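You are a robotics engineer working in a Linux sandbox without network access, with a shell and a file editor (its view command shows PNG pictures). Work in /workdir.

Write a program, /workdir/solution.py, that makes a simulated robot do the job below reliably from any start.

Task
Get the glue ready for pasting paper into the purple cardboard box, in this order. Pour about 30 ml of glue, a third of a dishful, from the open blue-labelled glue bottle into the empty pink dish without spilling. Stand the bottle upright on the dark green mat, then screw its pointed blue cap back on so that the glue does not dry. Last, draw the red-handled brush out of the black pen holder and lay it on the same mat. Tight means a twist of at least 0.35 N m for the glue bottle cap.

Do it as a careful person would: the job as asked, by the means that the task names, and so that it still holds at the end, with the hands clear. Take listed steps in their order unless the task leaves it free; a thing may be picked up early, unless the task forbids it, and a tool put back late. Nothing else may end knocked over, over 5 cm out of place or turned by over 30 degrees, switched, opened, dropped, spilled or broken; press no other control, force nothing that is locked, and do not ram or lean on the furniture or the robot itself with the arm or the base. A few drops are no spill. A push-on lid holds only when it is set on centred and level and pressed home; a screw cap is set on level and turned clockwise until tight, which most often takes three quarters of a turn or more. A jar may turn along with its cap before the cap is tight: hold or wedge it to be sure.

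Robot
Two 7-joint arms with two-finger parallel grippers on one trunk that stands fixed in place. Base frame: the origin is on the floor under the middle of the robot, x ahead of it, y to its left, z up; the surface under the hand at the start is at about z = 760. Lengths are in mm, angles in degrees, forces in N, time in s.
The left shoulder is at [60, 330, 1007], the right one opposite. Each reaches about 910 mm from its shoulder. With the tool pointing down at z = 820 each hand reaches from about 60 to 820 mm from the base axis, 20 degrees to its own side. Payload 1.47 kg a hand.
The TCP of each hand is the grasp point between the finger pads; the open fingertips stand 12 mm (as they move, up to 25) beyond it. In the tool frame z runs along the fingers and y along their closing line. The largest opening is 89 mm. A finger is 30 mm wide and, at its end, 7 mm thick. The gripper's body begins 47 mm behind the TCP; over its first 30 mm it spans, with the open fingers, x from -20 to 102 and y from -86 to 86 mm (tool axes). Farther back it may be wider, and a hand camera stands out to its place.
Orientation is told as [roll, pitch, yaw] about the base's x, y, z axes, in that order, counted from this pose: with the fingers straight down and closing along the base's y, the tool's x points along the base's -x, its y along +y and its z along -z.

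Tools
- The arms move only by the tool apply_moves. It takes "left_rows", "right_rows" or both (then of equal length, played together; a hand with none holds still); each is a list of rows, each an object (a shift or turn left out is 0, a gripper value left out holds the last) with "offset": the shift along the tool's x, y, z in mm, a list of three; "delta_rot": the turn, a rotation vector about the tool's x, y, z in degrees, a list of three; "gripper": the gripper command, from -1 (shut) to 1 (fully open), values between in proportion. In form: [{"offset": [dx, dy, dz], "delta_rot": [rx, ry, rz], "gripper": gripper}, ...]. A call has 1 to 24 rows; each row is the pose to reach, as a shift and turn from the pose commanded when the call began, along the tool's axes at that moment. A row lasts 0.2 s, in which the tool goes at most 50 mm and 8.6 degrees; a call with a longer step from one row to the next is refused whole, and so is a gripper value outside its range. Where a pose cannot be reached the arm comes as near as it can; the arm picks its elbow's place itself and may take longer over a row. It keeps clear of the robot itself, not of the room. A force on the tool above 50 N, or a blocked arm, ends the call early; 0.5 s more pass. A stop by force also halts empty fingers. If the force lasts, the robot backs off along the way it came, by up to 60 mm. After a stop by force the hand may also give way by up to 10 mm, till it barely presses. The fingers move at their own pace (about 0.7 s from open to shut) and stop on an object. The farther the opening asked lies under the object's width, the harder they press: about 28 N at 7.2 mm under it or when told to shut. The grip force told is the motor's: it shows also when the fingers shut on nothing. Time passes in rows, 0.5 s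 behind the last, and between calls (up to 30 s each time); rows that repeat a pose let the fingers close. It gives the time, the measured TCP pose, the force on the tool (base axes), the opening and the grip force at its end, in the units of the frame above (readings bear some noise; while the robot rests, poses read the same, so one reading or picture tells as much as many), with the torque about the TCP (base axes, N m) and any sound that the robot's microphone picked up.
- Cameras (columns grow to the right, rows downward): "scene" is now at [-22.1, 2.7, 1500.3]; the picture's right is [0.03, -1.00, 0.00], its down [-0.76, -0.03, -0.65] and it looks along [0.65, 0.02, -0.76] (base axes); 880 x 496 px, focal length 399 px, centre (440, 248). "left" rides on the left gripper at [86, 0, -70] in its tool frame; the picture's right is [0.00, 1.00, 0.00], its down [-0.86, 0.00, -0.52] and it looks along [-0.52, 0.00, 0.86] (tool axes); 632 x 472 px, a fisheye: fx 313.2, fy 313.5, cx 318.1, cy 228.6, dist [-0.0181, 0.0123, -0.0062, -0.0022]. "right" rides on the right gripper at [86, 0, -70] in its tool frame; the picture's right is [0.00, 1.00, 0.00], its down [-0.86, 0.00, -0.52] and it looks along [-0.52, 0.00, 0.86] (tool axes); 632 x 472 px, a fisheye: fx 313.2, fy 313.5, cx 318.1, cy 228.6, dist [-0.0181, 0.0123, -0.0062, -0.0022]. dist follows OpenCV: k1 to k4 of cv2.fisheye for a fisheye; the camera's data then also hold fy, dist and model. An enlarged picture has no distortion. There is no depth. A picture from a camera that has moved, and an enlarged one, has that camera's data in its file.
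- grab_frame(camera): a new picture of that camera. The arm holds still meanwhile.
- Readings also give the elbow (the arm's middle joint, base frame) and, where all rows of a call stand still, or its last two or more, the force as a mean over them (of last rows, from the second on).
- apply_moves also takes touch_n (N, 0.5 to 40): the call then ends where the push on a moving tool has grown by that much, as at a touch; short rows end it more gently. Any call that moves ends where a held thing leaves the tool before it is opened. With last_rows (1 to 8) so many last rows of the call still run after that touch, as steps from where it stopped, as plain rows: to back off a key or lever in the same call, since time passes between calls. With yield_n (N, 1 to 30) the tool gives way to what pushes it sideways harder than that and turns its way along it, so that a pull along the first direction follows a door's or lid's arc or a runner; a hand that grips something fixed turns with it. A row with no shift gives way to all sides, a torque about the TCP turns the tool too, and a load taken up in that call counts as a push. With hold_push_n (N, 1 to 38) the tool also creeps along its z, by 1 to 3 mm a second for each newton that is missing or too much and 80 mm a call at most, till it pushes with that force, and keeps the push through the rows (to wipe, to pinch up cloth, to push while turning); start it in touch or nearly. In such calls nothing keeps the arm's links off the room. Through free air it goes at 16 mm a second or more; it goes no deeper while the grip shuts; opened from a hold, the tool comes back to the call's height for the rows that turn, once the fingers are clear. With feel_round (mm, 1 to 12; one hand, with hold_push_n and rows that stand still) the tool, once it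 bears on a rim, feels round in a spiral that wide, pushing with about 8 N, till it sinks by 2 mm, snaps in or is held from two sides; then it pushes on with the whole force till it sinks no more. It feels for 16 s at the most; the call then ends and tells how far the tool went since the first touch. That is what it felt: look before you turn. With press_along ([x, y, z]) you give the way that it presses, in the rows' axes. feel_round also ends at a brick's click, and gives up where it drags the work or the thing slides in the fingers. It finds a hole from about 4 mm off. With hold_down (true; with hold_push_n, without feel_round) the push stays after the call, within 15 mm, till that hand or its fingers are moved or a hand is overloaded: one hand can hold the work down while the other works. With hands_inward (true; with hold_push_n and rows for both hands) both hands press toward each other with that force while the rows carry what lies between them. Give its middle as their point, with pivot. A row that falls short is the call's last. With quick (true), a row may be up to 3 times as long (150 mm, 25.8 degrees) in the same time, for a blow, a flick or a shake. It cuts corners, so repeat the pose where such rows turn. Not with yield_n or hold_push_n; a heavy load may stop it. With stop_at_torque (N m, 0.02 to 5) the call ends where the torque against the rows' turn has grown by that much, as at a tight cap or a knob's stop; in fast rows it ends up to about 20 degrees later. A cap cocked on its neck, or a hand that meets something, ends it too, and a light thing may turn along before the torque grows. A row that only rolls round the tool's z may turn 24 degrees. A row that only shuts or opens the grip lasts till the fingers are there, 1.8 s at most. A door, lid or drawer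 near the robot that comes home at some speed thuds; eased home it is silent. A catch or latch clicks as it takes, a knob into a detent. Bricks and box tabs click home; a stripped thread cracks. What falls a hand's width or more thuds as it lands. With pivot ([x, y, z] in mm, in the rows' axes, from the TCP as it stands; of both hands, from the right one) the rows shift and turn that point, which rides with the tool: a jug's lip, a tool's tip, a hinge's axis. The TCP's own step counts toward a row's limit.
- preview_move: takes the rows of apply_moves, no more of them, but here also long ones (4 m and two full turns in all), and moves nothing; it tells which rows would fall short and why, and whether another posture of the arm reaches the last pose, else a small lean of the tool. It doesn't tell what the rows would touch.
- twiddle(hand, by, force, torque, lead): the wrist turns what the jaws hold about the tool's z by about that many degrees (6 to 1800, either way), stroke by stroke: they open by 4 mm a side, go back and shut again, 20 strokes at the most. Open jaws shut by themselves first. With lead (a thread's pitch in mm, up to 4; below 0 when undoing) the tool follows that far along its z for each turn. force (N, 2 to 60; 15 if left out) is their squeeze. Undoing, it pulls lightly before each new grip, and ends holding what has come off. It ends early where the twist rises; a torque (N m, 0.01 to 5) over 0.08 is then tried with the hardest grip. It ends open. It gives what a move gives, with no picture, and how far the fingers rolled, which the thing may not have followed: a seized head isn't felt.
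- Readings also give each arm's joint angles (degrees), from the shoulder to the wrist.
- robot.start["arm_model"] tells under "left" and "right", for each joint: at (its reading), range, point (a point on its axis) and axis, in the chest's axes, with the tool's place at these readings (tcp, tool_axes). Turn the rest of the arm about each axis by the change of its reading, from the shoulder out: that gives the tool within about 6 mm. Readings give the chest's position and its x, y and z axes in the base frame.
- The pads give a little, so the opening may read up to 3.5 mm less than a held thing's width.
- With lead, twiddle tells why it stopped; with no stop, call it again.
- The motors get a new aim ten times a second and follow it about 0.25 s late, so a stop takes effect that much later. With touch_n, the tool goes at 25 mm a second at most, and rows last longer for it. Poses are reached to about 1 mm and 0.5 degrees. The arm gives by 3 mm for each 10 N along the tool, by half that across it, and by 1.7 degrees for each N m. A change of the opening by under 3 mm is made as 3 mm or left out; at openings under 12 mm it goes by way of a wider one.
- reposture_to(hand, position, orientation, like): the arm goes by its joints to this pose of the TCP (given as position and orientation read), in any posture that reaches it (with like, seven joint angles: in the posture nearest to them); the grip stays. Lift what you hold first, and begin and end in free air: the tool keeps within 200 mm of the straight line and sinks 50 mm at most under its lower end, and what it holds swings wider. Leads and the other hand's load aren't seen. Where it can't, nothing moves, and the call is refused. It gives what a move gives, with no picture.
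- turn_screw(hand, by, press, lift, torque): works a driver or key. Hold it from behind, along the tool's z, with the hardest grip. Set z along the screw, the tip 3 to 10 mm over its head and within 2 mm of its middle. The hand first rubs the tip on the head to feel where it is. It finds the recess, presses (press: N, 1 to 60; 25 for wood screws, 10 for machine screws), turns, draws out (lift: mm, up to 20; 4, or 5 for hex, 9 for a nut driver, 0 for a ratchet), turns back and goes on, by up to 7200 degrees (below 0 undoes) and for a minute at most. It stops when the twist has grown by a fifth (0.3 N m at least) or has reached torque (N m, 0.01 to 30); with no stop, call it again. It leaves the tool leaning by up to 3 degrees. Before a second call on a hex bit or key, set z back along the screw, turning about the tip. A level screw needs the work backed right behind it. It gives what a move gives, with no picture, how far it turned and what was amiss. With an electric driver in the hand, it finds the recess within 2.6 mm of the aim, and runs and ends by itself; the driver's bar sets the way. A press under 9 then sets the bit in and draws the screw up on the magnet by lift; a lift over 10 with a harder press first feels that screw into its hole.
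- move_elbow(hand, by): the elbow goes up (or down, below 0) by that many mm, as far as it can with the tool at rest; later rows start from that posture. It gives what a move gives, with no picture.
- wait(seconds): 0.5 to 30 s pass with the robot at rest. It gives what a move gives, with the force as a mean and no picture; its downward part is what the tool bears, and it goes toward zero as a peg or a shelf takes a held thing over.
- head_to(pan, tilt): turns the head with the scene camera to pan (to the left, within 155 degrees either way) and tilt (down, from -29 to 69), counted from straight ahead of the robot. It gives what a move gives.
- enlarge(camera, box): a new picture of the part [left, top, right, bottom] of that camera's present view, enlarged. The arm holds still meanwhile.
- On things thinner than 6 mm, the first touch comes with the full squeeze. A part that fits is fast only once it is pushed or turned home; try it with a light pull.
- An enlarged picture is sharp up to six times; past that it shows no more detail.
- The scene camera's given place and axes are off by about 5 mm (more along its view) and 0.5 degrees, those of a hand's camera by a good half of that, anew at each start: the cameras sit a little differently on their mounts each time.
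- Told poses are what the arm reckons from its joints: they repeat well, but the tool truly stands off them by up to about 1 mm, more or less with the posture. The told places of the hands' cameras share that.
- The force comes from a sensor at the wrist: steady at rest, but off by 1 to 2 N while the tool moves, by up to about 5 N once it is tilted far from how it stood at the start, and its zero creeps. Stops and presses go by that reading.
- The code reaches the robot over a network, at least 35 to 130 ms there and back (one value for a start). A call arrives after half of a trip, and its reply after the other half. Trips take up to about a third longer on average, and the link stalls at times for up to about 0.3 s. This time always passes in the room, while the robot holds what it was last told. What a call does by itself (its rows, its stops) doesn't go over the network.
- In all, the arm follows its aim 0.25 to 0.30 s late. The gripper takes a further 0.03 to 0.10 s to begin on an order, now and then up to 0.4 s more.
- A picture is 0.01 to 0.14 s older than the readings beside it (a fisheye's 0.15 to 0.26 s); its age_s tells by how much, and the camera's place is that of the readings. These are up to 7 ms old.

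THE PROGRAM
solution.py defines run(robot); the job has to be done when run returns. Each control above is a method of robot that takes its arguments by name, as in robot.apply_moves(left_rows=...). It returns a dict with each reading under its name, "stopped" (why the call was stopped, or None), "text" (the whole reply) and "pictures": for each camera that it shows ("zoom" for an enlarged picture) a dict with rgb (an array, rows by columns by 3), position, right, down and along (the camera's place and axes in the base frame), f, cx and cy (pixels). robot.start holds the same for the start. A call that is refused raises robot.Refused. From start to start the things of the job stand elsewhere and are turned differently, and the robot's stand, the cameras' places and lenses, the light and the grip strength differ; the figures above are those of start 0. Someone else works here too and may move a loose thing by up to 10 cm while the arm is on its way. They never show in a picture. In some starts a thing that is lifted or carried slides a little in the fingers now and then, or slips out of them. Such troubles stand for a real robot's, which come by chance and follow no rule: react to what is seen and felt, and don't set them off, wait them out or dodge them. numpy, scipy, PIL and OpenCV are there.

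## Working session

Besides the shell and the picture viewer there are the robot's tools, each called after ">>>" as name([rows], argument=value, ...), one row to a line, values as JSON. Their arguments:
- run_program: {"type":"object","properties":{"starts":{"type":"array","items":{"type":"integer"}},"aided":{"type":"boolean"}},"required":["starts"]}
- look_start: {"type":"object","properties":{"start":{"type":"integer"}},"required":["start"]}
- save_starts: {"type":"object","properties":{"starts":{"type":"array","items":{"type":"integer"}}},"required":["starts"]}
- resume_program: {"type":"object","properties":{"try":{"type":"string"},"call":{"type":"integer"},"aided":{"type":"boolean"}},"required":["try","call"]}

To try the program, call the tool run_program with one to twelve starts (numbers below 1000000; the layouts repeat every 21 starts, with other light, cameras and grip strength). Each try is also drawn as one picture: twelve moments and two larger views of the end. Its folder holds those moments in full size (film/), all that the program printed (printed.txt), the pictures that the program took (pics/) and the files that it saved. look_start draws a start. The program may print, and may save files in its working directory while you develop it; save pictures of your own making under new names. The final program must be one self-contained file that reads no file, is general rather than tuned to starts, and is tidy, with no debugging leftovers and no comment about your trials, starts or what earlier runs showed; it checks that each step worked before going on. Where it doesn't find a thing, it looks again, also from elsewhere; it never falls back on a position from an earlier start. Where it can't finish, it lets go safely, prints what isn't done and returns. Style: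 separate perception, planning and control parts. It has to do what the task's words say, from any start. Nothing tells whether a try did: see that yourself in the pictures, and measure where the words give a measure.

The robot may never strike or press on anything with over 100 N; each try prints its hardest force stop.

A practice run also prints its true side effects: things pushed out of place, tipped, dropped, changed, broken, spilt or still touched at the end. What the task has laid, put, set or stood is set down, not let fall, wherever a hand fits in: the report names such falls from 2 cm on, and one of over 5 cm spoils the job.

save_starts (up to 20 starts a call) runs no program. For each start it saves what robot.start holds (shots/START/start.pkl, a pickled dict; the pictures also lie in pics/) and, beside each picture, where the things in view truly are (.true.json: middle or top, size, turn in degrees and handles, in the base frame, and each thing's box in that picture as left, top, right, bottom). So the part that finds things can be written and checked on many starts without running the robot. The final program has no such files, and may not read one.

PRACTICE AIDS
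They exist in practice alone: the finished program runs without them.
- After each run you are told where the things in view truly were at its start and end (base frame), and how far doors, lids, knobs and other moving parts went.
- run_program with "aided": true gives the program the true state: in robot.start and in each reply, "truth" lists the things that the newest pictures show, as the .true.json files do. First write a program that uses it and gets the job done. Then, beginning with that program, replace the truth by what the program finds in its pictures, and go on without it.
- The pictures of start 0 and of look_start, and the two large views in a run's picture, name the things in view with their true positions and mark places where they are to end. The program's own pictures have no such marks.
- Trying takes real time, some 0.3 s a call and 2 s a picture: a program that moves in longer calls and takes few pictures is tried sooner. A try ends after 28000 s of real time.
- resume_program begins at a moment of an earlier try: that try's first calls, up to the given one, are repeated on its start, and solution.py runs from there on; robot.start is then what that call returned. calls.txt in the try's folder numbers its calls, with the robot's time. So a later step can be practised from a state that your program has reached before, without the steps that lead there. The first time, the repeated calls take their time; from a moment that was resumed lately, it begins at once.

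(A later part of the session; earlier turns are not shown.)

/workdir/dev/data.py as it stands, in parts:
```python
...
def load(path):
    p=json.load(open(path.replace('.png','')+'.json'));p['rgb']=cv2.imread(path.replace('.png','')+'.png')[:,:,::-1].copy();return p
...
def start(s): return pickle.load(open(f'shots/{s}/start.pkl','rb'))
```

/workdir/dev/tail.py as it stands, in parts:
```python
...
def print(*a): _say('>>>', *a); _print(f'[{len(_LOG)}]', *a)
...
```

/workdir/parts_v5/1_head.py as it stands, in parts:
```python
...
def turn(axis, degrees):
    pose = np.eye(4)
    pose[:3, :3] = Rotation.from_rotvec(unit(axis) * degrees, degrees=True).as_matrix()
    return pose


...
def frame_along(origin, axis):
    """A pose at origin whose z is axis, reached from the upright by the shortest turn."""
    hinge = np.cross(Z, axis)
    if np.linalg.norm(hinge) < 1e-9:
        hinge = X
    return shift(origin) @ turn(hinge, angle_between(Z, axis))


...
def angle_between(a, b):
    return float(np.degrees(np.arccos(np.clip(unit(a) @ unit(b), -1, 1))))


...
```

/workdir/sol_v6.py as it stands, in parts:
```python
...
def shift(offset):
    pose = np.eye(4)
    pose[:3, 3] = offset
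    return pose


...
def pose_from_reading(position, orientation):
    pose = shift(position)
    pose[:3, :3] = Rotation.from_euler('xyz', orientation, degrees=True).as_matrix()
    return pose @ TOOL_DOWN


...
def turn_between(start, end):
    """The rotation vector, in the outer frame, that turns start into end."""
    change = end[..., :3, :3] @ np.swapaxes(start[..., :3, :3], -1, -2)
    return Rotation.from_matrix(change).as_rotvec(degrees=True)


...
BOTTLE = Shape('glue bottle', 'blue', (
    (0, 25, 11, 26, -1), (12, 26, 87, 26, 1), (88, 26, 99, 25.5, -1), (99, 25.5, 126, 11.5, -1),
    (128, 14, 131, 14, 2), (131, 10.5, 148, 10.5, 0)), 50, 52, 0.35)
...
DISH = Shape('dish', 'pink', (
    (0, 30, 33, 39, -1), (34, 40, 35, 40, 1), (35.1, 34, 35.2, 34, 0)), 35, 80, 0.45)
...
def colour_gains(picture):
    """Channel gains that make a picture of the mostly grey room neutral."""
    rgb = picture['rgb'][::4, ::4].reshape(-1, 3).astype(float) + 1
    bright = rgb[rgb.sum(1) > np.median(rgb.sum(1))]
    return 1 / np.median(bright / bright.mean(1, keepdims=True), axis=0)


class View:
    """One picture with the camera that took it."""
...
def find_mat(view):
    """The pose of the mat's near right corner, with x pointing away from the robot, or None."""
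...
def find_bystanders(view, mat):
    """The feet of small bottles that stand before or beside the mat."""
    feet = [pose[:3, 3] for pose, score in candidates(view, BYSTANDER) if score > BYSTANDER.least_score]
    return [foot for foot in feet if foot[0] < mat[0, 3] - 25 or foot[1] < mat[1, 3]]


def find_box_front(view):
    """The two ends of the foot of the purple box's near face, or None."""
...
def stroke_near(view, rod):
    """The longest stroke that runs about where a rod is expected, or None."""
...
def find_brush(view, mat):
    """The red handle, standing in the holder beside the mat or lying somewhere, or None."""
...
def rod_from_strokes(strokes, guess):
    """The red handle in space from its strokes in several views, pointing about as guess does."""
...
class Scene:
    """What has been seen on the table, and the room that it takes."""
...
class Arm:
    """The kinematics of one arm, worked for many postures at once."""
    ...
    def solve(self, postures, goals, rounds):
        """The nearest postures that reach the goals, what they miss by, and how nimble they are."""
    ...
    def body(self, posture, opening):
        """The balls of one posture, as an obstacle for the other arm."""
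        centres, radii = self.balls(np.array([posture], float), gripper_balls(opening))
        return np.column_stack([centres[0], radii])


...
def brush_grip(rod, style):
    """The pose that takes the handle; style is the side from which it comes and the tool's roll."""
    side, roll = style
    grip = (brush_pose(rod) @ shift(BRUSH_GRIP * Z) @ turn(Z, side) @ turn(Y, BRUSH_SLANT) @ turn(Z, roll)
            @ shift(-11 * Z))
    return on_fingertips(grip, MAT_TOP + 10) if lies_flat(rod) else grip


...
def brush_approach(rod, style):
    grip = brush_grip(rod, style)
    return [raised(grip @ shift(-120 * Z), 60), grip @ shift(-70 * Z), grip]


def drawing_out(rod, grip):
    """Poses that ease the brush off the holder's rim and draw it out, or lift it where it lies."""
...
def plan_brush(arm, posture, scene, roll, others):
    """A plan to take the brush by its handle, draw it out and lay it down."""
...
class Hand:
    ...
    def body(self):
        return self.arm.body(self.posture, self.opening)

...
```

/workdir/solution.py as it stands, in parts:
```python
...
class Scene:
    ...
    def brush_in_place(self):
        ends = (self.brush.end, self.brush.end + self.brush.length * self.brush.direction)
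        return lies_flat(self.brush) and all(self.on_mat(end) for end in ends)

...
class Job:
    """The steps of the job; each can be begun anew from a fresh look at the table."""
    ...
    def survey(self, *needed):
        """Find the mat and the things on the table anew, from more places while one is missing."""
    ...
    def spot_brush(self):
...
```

```bash
cd /workdir; grep -n "frame_along\|brush_pose" parts/*.py; cat > dev/t50.py <<'E'
import pickle, json, cv2, numpy as np, importlib.util, sys
np.set_printoptions(precision=2,suppress=True,linewidth=200)
spec=importlib.util.spec_from_file_location('s',sys.argv[1]); s=importlib.util.module_from_spec(spec); spec.loader.exec_module(s)
st=pickle.load(open('shots/13/start.pkl','rb'))
chest=s.shift(st['chest position']); chest[:3,:3]=np.array(st['chest axes']).T
arm=s.Arm(st['arm_model']['right'],chest); larm=s.Arm(st['arm_model']['left'],chest)
def view(n):
    d='runs/031_start244/pics/'; p=json.load(open(d+n+'.json')); p['rgb']=cv2.imread(d+n+'.png')[...,::-1]; p['position']=np.array(p['position'])
    return p
first=view('232_scene'); g=s.colour_gains(first)
v=s.View(first,g); sc=s.Scene(); sc.mat=s.find_mat(v); sc.box_front=s.find_box_front(v); sc.bystanders=s.find_bystanders(v,sc.mat)
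sc.feet={s.BOTTLE.name:np.array([714,85,767.]),s.DISH.name:np.array([327,-116,760.])}; sc.bottle_top=s.CAP_ON
far=s.find_brush(s.View(view('239_zoom'),g),sc.mat); sc.brush=far
gh=s.colour_gains(view('244_right'))
rod=far
for pair in (('244_right','247_right'),('250_right','254_right')):
    rod=s.rod_from_strokes([s.stroke_near(s.View(view(n),gh),rod) for n in pair],rod)
print('far',far,'\nclose',rod)
q=np.array(s.PARKING_POSTURE,float)
plans=[s.plan_brush(arm,q,sc,roll,larm.body(q,40)) for roll in (0,180)]
plan=max([p for p in plans if p],key=lambda p:p.merit); print(plan)
a,b=s.brush_grip(far,plan.choices[0]),s.brush_grip(rod,plan.choices[0])
print('planned z',a[:3,2],'y',a[:3,1],' run z',b[:3,2],'y',b[:3,1],' apart deg',np.linalg.norm(s.turn_between(a,b)))
for r in (far,rod):
    p=plan.first[None]; out=[]
    way=s.brush_approach(r,plan.choices[0]); way+=s.drawing_out(r,way[-1])
    for pose in way:
        p,miss,nimble=arm.solve(p,pose[None],30); out.append((round(float(miss[0])),round(float(p[0,3]))))
    print('miss, elbow:',out)
E
python3 dev/t50.py sol_v6.py
```

```text
parts/1_head.py:60:def frame_along(origin, axis):
parts/3_planning.py:525:def brush_pose(rod):
parts/3_planning.py:527:    return frame_along(rod.end, rod.direction)
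parts/3_planning.py:533:    grip = (brush_pose(rod) @ shift(BRUSH_GRIP * Z) @ turn(Z, side) @ turn(Y, BRUSH_SLANT) @ turn(Z, roll)
parts/3_planning.py:584:    return add_laying(ways, scene, np.linalg.inv(brush_grip(rod, styles[0])) @ brush_pose(rod), others).best()
parts/4_control.py:616:        way = brush_landing(place(self.scene.mat, BRUSH_SPOT), heading, np.linalg.inv(hand.pose) @ brush_pose(rod))
far Rod(end=array([ 840.68, -295.63,  937.  ]), direction=array([ 0.13,  0.45, -0.89]), length=np.float64(118.46896933220896)) 
close Rod(end=array([ 868.72, -305.39,  934.15]), direction=array([-0.05,  0.54, -0.84]), length=np.float64(98.29529646972708))
Plan(merit=np.float64(0.34515402510113236), first=array([ 25.88,  26.23, -12.56,  84.51, -42.91,  44.17, -75.4 ]), last=array([ 24.31,  48.09,   0.87,  82.07,   9.28,  24.49, -17.84]), choices=((20, 180), 35))
planned z [ 0.62 -0.4  -0.68] y [0.76 0.53 0.38]  run z [ 0.83  0.15 -0.54] y [0.19 0.83 0.52]  apart deg 40.05589890954968
miss, elbow: [(0, 85), (0, 84), (0, 73), (0, 64), (0, 62)]
miss, elbow: [(0, 109), (0, 100), (0, 82), (0, 83), (0, 79)]
```

```bash
cd /workdir; cat >> dev/t50.py <<'E'
for n in ('244_right','247_right','250_right','254_right','281_right','284_right','287_right','290_right'):
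    p=view(n); y=np.array(p['right']); z=-0.52*np.array(p['down'])+0.86*np.array(p['along']); x=np.cross(y,z)
    print(n,'tcp',p['position']-86*x+70*z,'z',z,'y',y)
end=s.pose_from_reading([856.2,-295.7,1005.2],[37,-52.2,-31]); print('end z',end[:3,2],'y',end[:3,1])
for r in (far,rod):
    way=s.brush_approach(r,plan.choices[0]); way+=s.drawing_out(r,way[-1])
    for pose in way: print(pose[:3,3],pose[:3,2],pose[:3,1])
    print()
E
python3 dev/t50.py sol_v6.py | tail -22; python3 - <<'E'
import pickle,glob,numpy as np
for f in sorted(glob.glob('/workdir/runs/028*/log.pkl')+glob.glob('/workdir/runs/026*/log.pkl')):
    L=pickle.load(open(f,'rb'))
    i=max(k for k,(n,a,r) in enumerate(L) if n=='apply_moves' and list(a.values())[0]==[{'gripper':-1.0}])
    print(f[14:26],[ [int(v) for v in L[k][2]['right_joint angles']] for k in (i-14,i,i+1,i+2)])
E
```

```text
miss, elbow: [(0, 109), (0, 100), (0, 82), (0, 83), (0, 79)]
244_right tcp [ 749.37 -257.62 1030.61] z [ 0.73 -0.31 -0.62] y [0.64 0.65 0.42]
247_right tcp [ 784.96 -221.32 1054.42] z [ 0.73 -0.31 -0.62] y [0.63 0.65 0.42]
250_right tcp [ 792.87 -317.95  926.34] z [ 0.86  0.13 -0.51] y [0.18 0.84 0.51]
254_right tcp [ 803.48 -271.45  955.43] z [ 0.86  0.13 -0.51] y [0.18 0.84 0.51]
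281_right tcp [ 769.99 -280.94 1043.43] z [ 0.68 -0.23 -0.7 ] y [0.57 0.76 0.31]
284_right tcp [ 801.5  -240.72 1060.94] z [ 0.68 -0.23 -0.7 ] y [0.57 0.76 0.31]
287_right tcp [ 802.92 -273.28  961.21] z [ 0.53 -0.44 -0.73] y [0.79 0.56 0.24]
290_right tcp [ 847.96 -243.01  974.83] z [ 0.53 -0.44 -0.73] y [0.79 0.56 0.24]
end z [ 0.85  0.19 -0.49] y [0.   0.93 0.37]
[ 764.84 -225.43 1050.31] [ 0.62 -0.4  -0.68] [0.76 0.53 0.38]
[ 795.71 -245.42  956.43] [ 0.62 -0.4  -0.68] [0.76 0.53 0.38]
[ 838.92 -273.41  909.  ] [ 0.62 -0.4  -0.68] [0.76 0.53 0.38]
[ 844.54 -253.49  929.8 ] [ 0.59 -0.5  -0.63] [0.77 0.58 0.26]
[ 832.28 -296.91 1065.5 ] [ 0.59 -0.5  -0.63] [0.77 0.58 0.26]

[ 758.66 -303.32 1031.62] [ 0.83  0.15 -0.54] [0.19 0.83 0.52]
[ 799.98 -295.92  944.45] [ 0.83  0.15 -0.54] [0.19 0.83 0.52]
[ 857.82 -285.57  906.41] [ 0.83  0.15 -0.54] [0.19 0.83 0.52]
[ 855.86 -262.35  931.24] [ 0.84  0.04 -0.55] [0.19 0.92 0.36]
[ 860.31 -315.04 1064.1 ] [ 0.84  0.04 -0.55] [0.19 0.92 0.36]

026_start100 [[44, 27, -36, 93, -35, 24, -81], [7, 51, -12, 78, -53, -17, -87], [-12, 37, 19, 79, -46, 8, -119], [14, 31, 11, 77, -17, 45, -33]]
026_start101 [[35, 25, -17, 83, -36, 51, -75], [12, 40, -13, 92, -51, -5, -82], [3, 26, 1, 89, -38, 15, -110], [23, 22, 2, 91, -7, 42, -27]]
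026_start102 [[14, 20, -5, 88, -38, 46, -83], [4, 37, -5, 89, -43, 15, -86], [4, 28, -3, 80, -38, 33, -103], [14, 14, 3, 101, 2, 41, -31]]
026_start103 [[26, 21, -13, 89, -40, 45, -76], [6, 38, -10, 94, -53, -5, -84], [-2, 24, 3, 91, -38, 15, -112], [15, 18, 5, 96, -5, 42, -32]]
026_start104 [[26, 18, -13, 93, -41, 42, -77], [5, 39, -9, 93, -52, -5, -84], [-2, 25, 3, 90, -38, 15, -112], [16, 18, 5, 96, -6, 41, -32]]
026_start105 [[28, 21, -11, 88, -41, 45, -75], [10, 39, -11, 92, -57, -6, -78], [0, 25, 4, 90, -41, 15, -109], [19, 22, 5, 90, -10, 44, -29]]
026_start106 [[28, 24, -10, 83, -40, 49, -75], [12, 40, -12, 90, -57, -2, -74], [4, 26, 1, 88, -42, 18, -104], [21, 22, 4, 91, -8, 43, -26]]
026_start54/ [[23, 24, -19, 89, -37, 32, -85], [-20, 51, 19, 81, -49, -7, -114], [-28, 39, 32, 79, -41, 12, -133], [-3, 24, 20, 89, -15, 40, -42]]
026_start55/ [[25, 25, -16, 87, -40, 34, -80], [-1, 49, -1, 80, -51, -9, -95], [-12, 36, 16, 79, -41, 11, -120], [13, 28, 6, 83, -17, 43, -31]]
026_start58/ [[41, 25, -34, 97, -39, 17, -82], [6, 51, -13, 77, -60, -20, -81], [-20, 38, 29, 80, -51, 8, -121], [7, 31, 19, 78, -24, 45, -32]]
026_start63/ [[34, 23, -18, 87, -37, 45, -77], [16, 39, -16, 92, -49, -1, -79], [11, 25, -6, 88, -39, 19, -104], [28, 22, -5, 90, -2, 44, -29]]
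026_start65/ [[15, 22, -5, 84, -38, 50, -82], [4, 37, -6, 90, -44, 12, -86], [3, 27, -3, 83, -38, 31, -103], [14, 14, 3, 101, 2, 42, -31]]
028_start105 [[28, 22, -10, 87, -41, 46, -75], [6, 40, -8, 90, -60, -9, -79], [-7, 26, 13, 89, -41, 13, -114], [15, 22, 10, 91, -13, 42, -28]]
028_start204 [[28, 21, -14, 88, -39, 47, -76], [7, 38, -11, 93, -51, -3, -83], [1, 25, 0, 89, -39, 17, -109], [17, 17, 3, 96, -5, 42, -31]]
028_start206 [[29, 23, -10, 85, -41, 49, -73], [11, 39, -11, 92, -55, -1, -78], [4, 25, 0, 88, -41, 18, -106], [21, 21, 4, 91, -8, 44, -26]]
028_start55/ [[63, 82, -104, 83, 79, 57, 37], [50, 85, -85, 80, 124, 43, -15], [47, 77, -97, 75, 106, 50, -9], [64, 76, -102, 76, 82, 74, 110]]
```

```bash
cd /workdir; cp -r parts parts_v6; python3 - <<'E'
p='parts/1_head.py'; t=open(p).read()
old='''    """A pose at origin whose z is axis, reached from the upright by the shortest turn."""
    hinge = np.cross(Z, axis)
    if np.linalg.norm(hinge) < 1e-9:
        hinge = X
    return shift(origin) @ turn(hinge, angle_between(Z, axis))
'''
new='''    """A pose at origin whose z is axis, reached from straight down by the shortest turn."""
    hinge = np.cross(-Z, axis)
    if np.linalg.norm(hinge) < 1e-9:
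        hinge = X
    return shift(origin) @ turn(hinge, angle_between(-Z, axis)) @ turn(X, 180)
'''
assert old in t; open(p,'w').write(t.replace(old,new))
E
dev/mk.sh; cp solution.py /tmp/v7.py; python3 dev/t50.py /tmp/v7.py | head -6; cat > dev/brushonce.py <<'E'

def _sd(self):
    self.survey(); self.spot_brush()
    return 4 if self.brush_laid and self.scene.brush_in_place() else 3
Job.steps_done = _sd
ROUNDS = 4
E
dev/mk.sh dev dev/brushonce.py
```

```text
1757 solution.py
far Rod(end=array([ 840.68, -295.63,  937.  ]), direction=array([ 0.13,  0.45, -0.89]), length=np.float64(118.46896933220896)) 
close Rod(end=array([ 868.72, -305.39,  934.15]), direction=array([-0.05,  0.54, -0.84]), length=np.float64(98.29529646972708))
Plan(merit=np.float64(0.3429259709252549), first=array([ 33.51,  25.91, -22.82,  87.51, -38.59,  39.54, -77.78]), last=array([ 29.41,  48.34,  -5.62,  81.66,  18.59,  25.42, -23.46]), choices=((50, 180), 35))
planned z [ 0.63 -0.39 -0.67] y [0.74 0.55 0.38]  run z [ 0.52 -0.28 -0.8 ] y [0.77 0.55 0.31]  apart deg 11.69879220795689
miss, elbow: [(0, 88), (0, 86), (0, 75), (0, 66), (0, 65)]
miss, elbow: [(0, 66), (0, 69), (0, 58), (0, 53), (0, 23)]
1828 solution.py
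```

>>> run_program(starts=[244,100,101,102,103,54,55,58,63,65,204,206], aided=true)

```text
start 244: the program ran to its end; ended at 71 s after 55 calls; force stops 0; side effects: none; picture: runs/033_start244/film.png
truly, at the start (base frame, mm): glue bottle middle [587.0, 4.0, 834.0], turned 155.0 degrees; mixing dish middle [327.0, -116.0, 777.0], turned -169.0 degrees; craft mat middle [829.0, 137.0, 764.0], turned -90.0 degrees; glue brush middle [866.0, -256.0, 851.0], turned 0.0 degrees; glue bottle cap middle [430.0, -180.0, 781.0], turned -90.0 degrees; stirring stick middle [540.0, 210.0, 761.0], turned -93.0 degrees; alcohol bottle cap middle [560.0, -340.0, 863.0], turned -100.0 degrees; burnisher middle [605.0, 203.0, 764.0], turned -86.0 degrees; bow middle [539.0, -162.0, 765.0], turned -95.0 degrees; alcohol bottle middle [560.0, -340.0, 814.0], turned -100.0 degrees; foam strip middle [664.0, 187.0, 761.0], turned 84.0 degrees; lime paint cap middle [654.0, -227.0, 806.0], turned 140.0 degrees
truly, at the end (base frame, mm): glue bottle middle [587.0, 4.0, 834.0], turned 155.0 degrees; mixing dish middle [327.0, -116.0, 777.0], turned -169.0 degrees; craft mat middle [829.0, 137.0, 764.0], turned -90.0 degrees; glue brush middle [777.0, 26.0, 771.0], turned -54.0 degrees; cardboard scrap middle [320.0, -500.0, 762.0], turned -65.0 degrees; alcohol bottle cap middle [560.0, -340.0, 863.0], turned -100.0 degrees; alcohol bottle middle [560.0, -340.0, 814.0], turned -100.0 degrees
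truly, parts that move: glue gun trigger turns from 0 (shut) to 24 (open) degrees: -0 at the start, -0 to -0 on the way, -0 at the end
[55] All steps are done.

start 100: the program ran to its end; ended at 71 s after 55 calls; force stops 0; side effects: none; picture: runs/033_start100/film.png
truly, at the start (base frame, mm): glue bottle middle [410.0, 9.0, 834.0], turned 8.0 degrees; mixing dish middle [370.0, 146.0, 777.0], turned -109.0 degrees; craft mat middle [829.0, 186.0, 764.0], turned -90.0 degrees; glue brush middle [866.0, -207.0, 851.0], turned 0.0 degrees; alcohol bottle cap middle [560.0, -290.0, 863.0], turned -100.0 degrees; glue bottle cap middle [430.0, -130.0, 781.0], turned -90.0 degrees; alcohol bottle middle [560.0, -290.0, 814.0], turned -100.0 degrees; stirring stick middle [540.0, 260.0, 761.0], turned -93.0 degrees; burnisher middle [605.0, 253.0, 764.0], turned -86.0 degrees; bow middle [539.0, -112.0, 765.0], turned -95.0 degrees; lime paint cap middle [654.0, -177.0, 806.0], turned 140.0 degrees; pen middle [609.0, -214.0, 763.0], turned 164.0 degrees; white paint cap middle [682.0, -179.0, 824.0], turned 130.0 degrees; foam strip middle [664.0, 237.0, 761.0], turned 84.0 degrees; paint bottle middle [654.0, -177.0, 784.0], turned 140.0 degrees; paint bottle middle [682.0, -179.0, 793.0], turned 130.0 degrees
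truly, at the end (base frame, mm): glue bottle middle [410.0, 9.0, 834.0], turned 8.0 degrees; mixing dish middle [370.0, 146.0, 777.0], turned -109.0 degrees; craft mat middle [829.0, 186.0, 764.0], turned -90.0 degrees; glue brush middle [768.0, 81.0, 771.0], turned -54.0 degrees; cardboard scrap middle [320.0, -450.0, 762.0], turned -65.0 degrees; alcohol bottle cap middle [560.0, -290.0, 863.0], turned -100.0 degrees; alcohol bottle middle [560.0, -290.0, 814.0], turned -100.0 degrees
truly, parts that move: glue gun trigger turns from 0 (shut) to 24 (open) degrees: -0 at the start, -0 to -0 on the way, -0 at the end
[55] All steps are done.

start 101: the program ran to its end; ended at 66 s after 55 calls; force stops 0; side effects: none; picture: runs/033_start101/film.png
truly, at the start (base frame, mm): glue bottle middle [311.0, -28.0, 834.0], turned 86.0 degrees; mixing dish middle [422.0, 147.0, 777.0], turned 43.0 degrees; craft mat middle [779.0, 186.0, 764.0], turned -90.0 degrees; glue brush middle [816.0, -207.0, 851.0], turned 0.0 degrees; alcohol bottle cap middle [510.0, -290.0, 863.0], turned -100.0 degrees; stirring stick middle [490.0, 260.0, 761.0], turned -93.0 degrees; glue bottle cap middle [380.0, -130.0, 781.0], turned -90.0 degrees; burnisher middle [555.0, 253.0, 764.0], turned -86.0 degrees; alcohol bottle middle [510.0, -290.0, 814.0], turned -100.0 degrees; bow middle [489.0, -112.0, 765.0], turned -95.0 degrees; foam strip middle [614.0, 237.0, 761.0], turned 84.0 degrees; lime paint cap middle [604.0, -177.0, 806.0], turned 140.0 degrees; white paint cap middle [632.0, -179.0, 824.0], turned 130.0 degrees; pen middle [559.0, -214.0, 763.0], turned 164.0 degrees; paint bottle middle [604.0, -177.0, 784.0], turned 140.0 degrees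; paint bottle middle [632.0, -179.0, 793.0], turned 130.0 degrees
truly, at the end (base frame, mm): glue bottle middle [311.0, -28.0, 834.0], turned 86.0 degrees; mixing dish middle [422.0, 147.0, 777.0], turned 43.0 degrees; craft mat middle [779.0, 186.0, 764.0], turned -90.0 degrees; glue brush middle [737.0, 76.0, 771.0], turned -54.0 degrees; cardboard scrap middle [270.0, -450.0, 762.0], turned -65.0 degrees; alcohol bottle cap middle [510.0, -290.0, 863.0], turned -100.0 degrees; alcohol bottle middle [510.0, -290.0, 814.0], turned -100.0 degrees; lid panel middle [544.0, 550.0, 762.0], turned -90.0 degrees; glue gun cord middle [539.0, -612.0, 765.0]
truly, parts that move: glue gun trigger turns from 0 (shut) to 24 (open) degrees: -0 at the start, -0 to -0 on the way, -0 at the end
[55] All steps are done.

start 102: the program ran to its end; ended at 138 s after 85 calls; force stops 0; side effects: none; picture: runs/033_start102/film.png
truly, at the start (base frame, mm): glue bottle middle [311.0, -204.0, 834.0], turned -67.0 degrees; mixing dish middle [411.0, 193.0, 777.0], turned -67.0 degrees; craft mat middle [779.0, 86.0, 764.0], turned -90.0 degrees; glue brush middle [816.0, -307.0, 851.0], turned 0.0 degrees; stirring stick middle [490.0, 160.0, 761.0], turned -93.0 degrees; alcohol bottle cap middle [510.0, -390.0, 863.0], turned -100.0 degrees; burnisher middle [555.0, 153.0, 764.0], turned -86.0 degrees; glue bottle cap middle [380.0, -230.0, 781.0], turned -90.0 degrees; foam strip middle [614.0, 137.0, 761.0], turned 84.0 degrees; alcohol bottle middle [510.0, -390.0, 814.0], turned -100.0 degrees; bow middle [489.0, -212.0, 765.0], turned -95.0 degrees; lime paint cap middle [604.0, -277.0, 806.0], turned 140.0 degrees; white paint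 cap middle [632.0, -279.0, 824.0], turned 130.0 degrees; pen middle [559.0, -314.0, 763.0], turned 164.0 degrees; paint bottle middle [604.0, -277.0, 784.0], turned 140.0 degrees; paint bottle middle [632.0, -279.0, 793.0], turned 130.0 degrees
truly, at the end (base frame, mm): glue bottle middle [311.0, -204.0, 834.0], turned -67.0 degrees; mixing dish middle [411.0, 193.0, 777.0], turned -67.0 degrees; craft mat middle [779.0, 86.0, 764.0], turned -90.0 degrees; glue brush middle [740.0, -29.0, 771.0], turned -54.0 degrees; alcohol bottle cap middle [510.0, -390.0, 863.0], turned -100.0 degrees; cardboard scrap middle [270.0, -550.0, 762.0], turned -65.0 degrees; alcohol bottle middle [510.0, -390.0, 814.0], turned -100.0 degrees; glue bottle cap middle [380.0, -230.0, 781.0], turned -90.0 degrees; lid panel middle [544.0, 450.0, 762.0], turned -90.0 degrees
truly, parts that move: glue gun trigger turns from 0 (shut) to 24 (open) degrees: -0 at the start, -0 to -0 on the way, -0 at the end
[85] All steps are done.

start 103: the program ran to its end; ended at 67 s after 55 calls; force stops 0; side effects: none; picture: runs/033_start103/film.png
truly, at the start (base frame, mm): glue bottle middle [411.0, -95.0, 834.0], turned -113.0 degrees; mixing dish middle [283.0, 154.0, 777.0], turned -179.0 degrees; craft mat middle [779.0, 136.0, 764.0], turned -90.0 degrees; glue brush middle [816.0, -257.0, 851.0], turned 0.0 degrees; alcohol bottle cap middle [510.0, -340.0, 863.0], turned -100.0 degrees; glue bottle cap middle [380.0, -180.0, 781.0], turned -90.0 degrees; stirring stick middle [490.0, 210.0, 761.0], turned -93.0 degrees; burnisher middle [555.0, 203.0, 764.0], turned -86.0 degrees; alcohol bottle middle [510.0, -340.0, 814.0], turned -100.0 degrees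; bow middle [489.0, -162.0, 765.0], turned -95.0 degrees; foam strip middle [614.0, 187.0, 761.0], turned 84.0 degrees; lime paint cap middle [604.0, -227.0, 806.0], turned 140.0 degrees; white paint cap middle [632.0, -229.0, 824.0], turned 130.0 degrees; pen middle [559.0, -264.0, 763.0], turned 164.0 degrees; paint bottle middle [604.0, -227.0, 784.0], turned 140.0 degrees
truly, at the end (base frame, mm): glue bottle middle [411.0, -95.0, 834.0], turned -113.0 degrees; mixing dish middle [283.0, 154.0, 777.0], turned -179.0 degrees; craft mat middle [779.0, 136.0, 764.0], turned -90.0 degrees; glue brush middle [740.0, 22.0, 771.0], turned -53.0 degrees; alcohol bottle cap middle [510.0, -340.0, 863.0], turned -100.0 degrees; cardboard scrap middle [270.0, -500.0, 762.0], turned -65.0 degrees; alcohol bottle middle [510.0, -340.0, 814.0], turned -100.0 degrees; lid panel middle [544.0, 500.0, 762.0], turned -90.0 degrees
truly, parts that move: glue gun trigger turns from 0 (shut) to 24 (open) degrees: -0 at the start, -0 to -0 on the way, -0 at the end
[55] All steps are done.

start 54: the program ran to its end; ended at 68 s after 55 calls; force stops 0; side effects: none; picture: runs/033_start54/film.png
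truly, at the start (base frame, mm): glue bottle middle [526.0, 16.0, 834.0], turned -123.0 degrees; mixing dish middle [369.0, 24.0, 777.0], turned 144.0 degrees; craft mat middle [829.0, 87.0, 764.0], turned -90.0 degrees; glue brush middle [866.0, -306.0, 851.0], turned 0.0 degrees; glue bottle cap middle [430.0, -230.0, 781.0], turned -90.0 degrees; stirring stick middle [540.0, 160.0, 761.0], turned -93.0 degrees; bow middle [539.0, -212.0, 765.0], turned -95.0 degrees; alcohol bottle cap middle [560.0, -390.0, 863.0], turned -100.0 degrees; burnisher middle [605.0, 153.0, 764.0], turned -86.0 degrees; alcohol bottle middle [560.0, -390.0, 814.0], turned -100.0 degrees; lime paint cap middle [654.0, -277.0, 806.0], turned 140.0 degrees; white paint cap middle [682.0, -279.0, 824.0], turned 130.0 degrees; foam strip middle [664.0, 137.0, 761.0], turned 84.0 degrees; pen middle [609.0, -314.0, 763.0], turned 164.0 degrees
truly, at the end (base frame, mm): glue bottle middle [526.0, 16.0, 834.0], turned -123.0 degrees; mixing dish middle [369.0, 24.0, 777.0], turned 144.0 degrees; craft mat middle [829.0, 87.0, 764.0], turned -90.0 degrees; glue brush middle [782.0, -37.0, 771.0], turned -54.0 degrees; cardboard scrap middle [320.0, -550.0, 762.0], turned -65.0 degrees; alcohol bottle cap middle [560.0, -390.0, 863.0], turned -100.0 degrees; alcohol bottle middle [560.0, -390.0, 814.0], turned -100.0 degrees; glue bottle cap middle [430.0, -230.0, 781.0], turned -90.0 degrees
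truly, parts that move: glue gun trigger turns from 0 (shut) to 24 (open) degrees: -0 at the start, -0 to -0 on the way, -0 at the end
[55] All steps are done.

start 55: the program ran to its end; ended at 69 s after 55 calls; force stops 0; side effects: none; picture: runs/033_start55/film.png
truly, at the start (base frame, mm): glue bottle middle [587.0, 4.0, 834.0], turned 155.0 degrees; mixing dish middle [327.0, -116.0, 777.0], turned -169.0 degrees; craft mat middle [829.0, 136.0, 764.0], turned -90.0 degrees; glue brush middle [866.0, -257.0, 851.0], turned 0.0 degrees; alcohol bottle cap middle [560.0, -340.0, 863.0], turned -100.0 degrees; glue bottle cap middle [430.0, -180.0, 781.0], turned -90.0 degrees; stirring stick middle [540.0, 210.0, 761.0], turned -93.0 degrees; alcohol bottle middle [560.0, -340.0, 814.0], turned -100.0 degrees; bow middle [539.0, -162.0, 765.0], turned -95.0 degrees; burnisher middle [605.0, 203.0, 764.0], turned -86.0 degrees; lime paint cap middle [654.0, -227.0, 806.0], turned 140.0 degrees; white paint cap middle [682.0, -229.0, 824.0], turned 130.0 degrees; pen middle [609.0, -264.0, 763.0], turned 164.0 degrees; paint bottle middle [654.0, -227.0, 784.0], turned 140.0 degrees; foam strip middle [664.0, 187.0, 761.0], turned 84.0 degrees; paint bottle middle [682.0, -229.0, 793.0], turned 130.0 degrees
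truly, at the end (base frame, mm): glue bottle middle [587.0, 4.0, 834.0], turned 155.0 degrees; mixing dish middle [327.0, -116.0, 777.0], turned -169.0 degrees; craft mat middle [829.0, 136.0, 764.0], turned -90.0 degrees; glue brush middle [789.0, 29.0, 771.0], turned -53.0 degrees; cardboard scrap middle [320.0, -500.0, 762.0], turned -65.0 degrees; alcohol bottle cap middle [560.0, -340.0, 863.0], turned -100.0 degrees; alcohol bottle middle [560.0, -340.0, 814.0], turned -100.0 degrees
truly, parts that move: glue gun trigger turns from 0 (shut) to 24 (open) degrees: -0 at the start, -0 to -0 on the way, -0 at the end
[55] All steps are done.

start 58: the program ran to its end; ended at 68 s after 55 calls; force stops 0; side effects: none; picture: runs/033_start58/film.png
truly, at the start (base frame, mm): glue bottle middle [410.0, 9.0, 834.0], turned 8.0 degrees; mixing dish middle [370.0, 146.0, 777.0], turned -109.0 degrees; craft mat middle [829.0, 187.0, 764.0], turned -90.0 degrees; glue brush middle [866.0, -206.0, 851.0], turned 0.0 degrees; alcohol bottle cap middle [560.0, -290.0, 863.0], turned -100.0 degrees; glue bottle cap middle [430.0, -130.0, 781.0], turned -90.0 degrees; alcohol bottle middle [560.0, -290.0, 814.0], turned -100.0 degrees; bow middle [539.0, -112.0, 765.0], turned -95.0 degrees; stirring stick middle [540.0, 260.0, 761.0], turned -93.0 degrees; lime paint cap middle [654.0, -177.0, 806.0], turned 140.0 degrees; pen middle [609.0, -214.0, 763.0], turned 164.0 degrees; burnisher middle [605.0, 253.0, 764.0], turned -86.0 degrees; white paint cap middle [682.0, -179.0, 824.0], turned 130.0 degrees; paint bottle middle [654.0, -177.0, 784.0], turned 140.0 degrees; cardboard scrap middle [320.0, -450.0, 762.0], turned -65.0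 degrees
truly, at the end (base frame, mm): glue bottle middle [410.0, 9.0, 834.0], turned 8.0 degrees; mixing dish middle [370.0, 146.0, 777.0], turned -109.0 degrees; craft mat middle [829.0, 187.0, 764.0], turned -90.0 degrees; glue brush middle [795.0, 67.0, 771.0], turned -54.0 degrees; cardboard scrap middle [320.0, -450.0, 762.0], turned -65.0 degrees; alcohol bottle cap middle [560.0, -290.0, 863.0], turned -100.0 degrees
truly, parts that move: glue gun trigger turns from 0 (shut) to 24 (open) degrees: -0 at the start, -0 to -0 on the way, -0 at the end; hot glue stick slides from 0 (shut) to 49 (open) mm: 0 at the start, 0 to 0 on the way, 0 at the end
[55] All steps are done.

start 63: the program ran to its end; ended at 68 s after 55 calls; force stops 0; side effects: none; picture: runs/033_start63/film.png
truly, at the start (base frame, mm): glue bottle middle [530.0, 39.0, 834.0], turned -81.0 degrees; mixing dish middle [304.0, 167.0, 777.0], turned -107.0 degrees; craft mat middle [779.0, 186.0, 764.0], turned -90.0 degrees; glue brush middle [816.0, -207.0, 851.0], turned 0.0 degrees; alcohol bottle cap middle [510.0, -290.0, 863.0], turned -100.0 degrees; alcohol bottle middle [510.0, -290.0, 814.0], turned -100.0 degrees; glue bottle cap middle [380.0, -130.0, 781.0], turned -90.0 degrees; bow middle [489.0, -112.0, 765.0], turned -95.0 degrees; lime paint cap middle [604.0, -177.0, 806.0], turned 140.0 degrees; stirring stick middle [490.0, 260.0, 761.0], turned -93.0 degrees; white paint cap middle [632.0, -179.0, 824.0], turned 130.0 degrees; pen middle [559.0, -214.0, 763.0], turned 164.0 degrees; paint bottle middle [604.0, -177.0, 784.0], turned 140.0 degrees; burnisher middle [555.0, 253.0, 764.0], turned -86.0 degrees; paint bottle middle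 [632.0, -179.0, 793.0], turned 130.0 degrees; foam strip middle [614.0, 237.0, 761.0], turned 84.0 degrees
truly, at the end (base frame, mm): glue bottle middle [530.0, 39.0, 834.0], turned -81.0 degrees; mixing dish middle [304.0, 167.0, 777.0], turned -107.0 degrees; craft mat middle [779.0, 186.0, 764.0], turned -90.0 degrees; glue brush middle [741.0, 70.0, 771.0], turned -54.0 degrees; cardboard scrap middle [270.0, -450.0, 762.0], turned -65.0 degrees; alcohol bottle cap middle [510.0, -290.0, 863.0], turned -100.0 degrees; alcohol bottle middle [510.0, -290.0, 814.0], turned -100.0 degrees; lid panel middle [544.0, 550.0, 762.0], turned -90.0 degrees; glue gun cord middle [539.0, -612.0, 765.0]
truly, parts that move: glue gun trigger turns from 0 (shut) to 24 (open) degrees: -0 at the start, -0 to -0 on the way, -0 at the end
[55] All steps are done.

start 65: the program ran to its end; ended at 70 s after 56 calls; force stops 0; side effects: none; picture: runs/033_start65/film.png
truly, at the start (base frame, mm): glue bottle middle [344.0, -155.0, 834.0], turned 75.0 degrees; mixing dish middle [240.0, 110.0, 777.0], turned 158.0 degrees; craft mat middle [779.0, 86.0, 764.0], turned -90.0 degrees; glue brush middle [816.0, -307.0, 851.0], turned 0.0 degrees; alcohol bottle cap middle [510.0, -390.0, 863.0], turned -100.0 degrees; glue bottle cap middle [380.0, -230.0, 781.0], turned -90.0 degrees; alcohol bottle middle [510.0, -390.0, 814.0], turned -100.0 degrees; bow middle [489.0, -212.0, 765.0], turned -95.0 degrees; lime paint cap middle [604.0, -277.0, 806.0], turned 140.0 degrees; stirring stick middle [490.0, 160.0, 761.0], turned -93.0 degrees; white paint cap middle [632.0, -279.0, 824.0], turned 130.0 degrees; pen middle [559.0, -314.0, 763.0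], turned 164.0 degrees; paint bottle middle [604.0, -277.0, 784.0], turned 140.0 degrees; burnisher middle [555.0, 153.0, 764.0], turned -86.0 degrees; paint bottle middle [632.0, -279.0, 793.0], turned 130.0 degrees; foam strip middle [614.0, 137.0, 761.0], turned 84.0 degrees
truly, at the end (base frame, mm): glue bottle middle [344.0, -155.0, 834.0], turned 75.0 degrees; mixing dish middle [240.0, 110.0, 777.0], turned 158.0 degrees; craft mat middle [779.0, 86.0, 764.0], turned -90.0 degrees; glue brush middle [750.0, -34.0, 771.0], turned -55.0 degrees; alcohol bottle cap middle [510.0, -390.0, 863.0], turned -100.0 degrees; cardboard scrap middle [270.0, -550.0, 762.0], turned -65.0 degrees; alcohol bottle middle [510.0, -390.0, 814.0], turned -100.0 degrees; glue bottle cap middle [380.0, -230.0, 781.0], turned -90.0 degrees; lid panel middle [544.0, 450.0, 762.0], turned -90.0 degrees
truly, parts that move: glue gun trigger turns from 0 (shut) to 24 (open) degrees: -0 at the start, -0 to -0 on the way, -0 at the end
[56] All steps are done.

start 204: the program ran to its end; ended at 71 s after 55 calls; force stops 0; side effects: none; picture: runs/033_start204/film.png
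truly, at the start (base frame, mm): glue bottle middle [398.0, -35.0, 834.0], turned 103.0 degrees; mixing dish middle [358.0, 275.0, 777.0], turned 55.0 degrees; craft mat middle [779.0, 136.0, 764.0], turned -90.0 degrees; glue brush middle [816.0, -257.0, 851.0], turned 0.0 degrees; alcohol bottle cap middle [510.0, -340.0, 863.0], turned -100.0 degrees; glue bottle cap middle [380.0, -180.0, 781.0], turned -90.0 degrees; bow middle [489.0, -162.0, 765.0], turned -95.0 degrees; alcohol bottle middle [510.0, -340.0, 814.0], turned -100.0 degrees; lime paint cap middle [604.0, -227.0, 806.0], turned 140.0 degrees; white paint cap middle [632.0, -229.0, 824.0], turned 130.0 degrees; pen middle [559.0, -264.0, 763.0], turned 164.0 degrees; paint bottle middle [604.0, -227.0, 784.0], turned 140.0 degrees; paint bottle middle [632.0, -229.0, 793.0], turned 130.0 degrees; stirring stick middle [490.0, 210.0, 761.0], turned -93.0 degrees; cardboard offcut middle [649.0, -159.0, 761.0], turned -90.0 degrees; rolled paper middle [672.0, -160.0, 781.0], its own corners [[756.0, -118.0, 793.0], [755.0, -173.0, 790.0], [595.0, -213.0, 787.0], [601.0, -174.0, 801.0]], 26% lying open
truly, at the end (base frame, mm): glue bottle middle [398.0, -35.0, 834.0], turned 103.0 degrees; mixing dish middle [358.0, 275.0, 777.0], turned 55.0 degrees; craft mat middle [779.0, 136.0, 764.0], turned -90.0 degrees; glue brush middle [741.0, 18.0, 771.0], turned -53.0 degrees; alcohol bottle cap middle [510.0, -340.0, 863.0], turned -100.0 degrees; cardboard scrap middle [270.0, -500.0, 762.0], turned -65.0 degrees; alcohol bottle middle [510.0, -340.0, 814.0], turned -100.0 degrees; lid panel middle [544.0, 500.0, 762.0], turned -90.0 degrees
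truly, parts that move: glue gun trigger turns from 0 (shut) to 24 (open) degrees: -0 at the start, -0 to -0 on the way, -0 at the end
[55] All steps are done.

start 206: the program ran to its end; ended at 69 s after 55 calls; force stops 0; side effects: none; picture: runs/033_start206/film.png
truly, at the start (base frame, mm): glue bottle middle [311.0, -28.0, 834.0], turned 86.0 degrees; mixing dish middle [422.0, 147.0, 777.0], turned 43.0 degrees; craft mat middle [779.0, 186.0, 764.0], turned -90.0 degrees; glue brush middle [816.0, -207.0, 851.0], turned 0.0 degrees; alcohol bottle cap middle [510.0, -290.0, 863.0], turned -100.0 degrees; glue bottle cap middle [380.0, -130.0, 781.0], turned -90.0 degrees; alcohol bottle middle [510.0, -290.0, 814.0], turned -100.0 degrees; stirring stick middle [490.0, 260.0, 761.0], turned -93.0 degrees; bow middle [489.0, -112.0, 765.0], turned -95.0 degrees; burnisher middle [555.0, 253.0, 764.0], turned -86.0 degrees; lime paint cap middle [604.0, -177.0, 806.0], turned 140.0 degrees; white paint cap middle [632.0, -179.0, 824.0], turned 130.0 degrees; pen middle [559.0, -214.0, 763.0], turned 164.0 degrees; foam strip middle [614.0, 237.0, 761.0], turned 84.0 degrees; paint bottle middle [604.0, -177.0, 784.0], turned 140.0 degrees
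truly, at the end (base frame, mm): glue bottle middle [311.0, -28.0, 834.0], turned 86.0 degrees; mixing dish middle [422.0, 147.0, 777.0], turned 43.0 degrees; craft mat middle [779.0, 186.0, 764.0], turned -90.0 degrees; glue brush middle [736.0, 85.0, 771.0], turned -54.0 degrees; cardboard scrap middle [270.0, -450.0, 762.0], turned -65.0 degrees; alcohol bottle cap middle [510.0, -290.0, 863.0], turned -100.0 degrees; alcohol bottle middle [510.0, -290.0, 814.0], turned -100.0 degrees; lid panel middle [544.0, 550.0, 762.0], turned -90.0 degrees; glue gun cord middle [539.0, -612.0, 765.0]
truly, parts that move: glue gun trigger turns from 0 (shut) to 24 (open) degrees: -0 at the start, -0 to -0 on the way, -0 at the end
[55] All steps are done.
```

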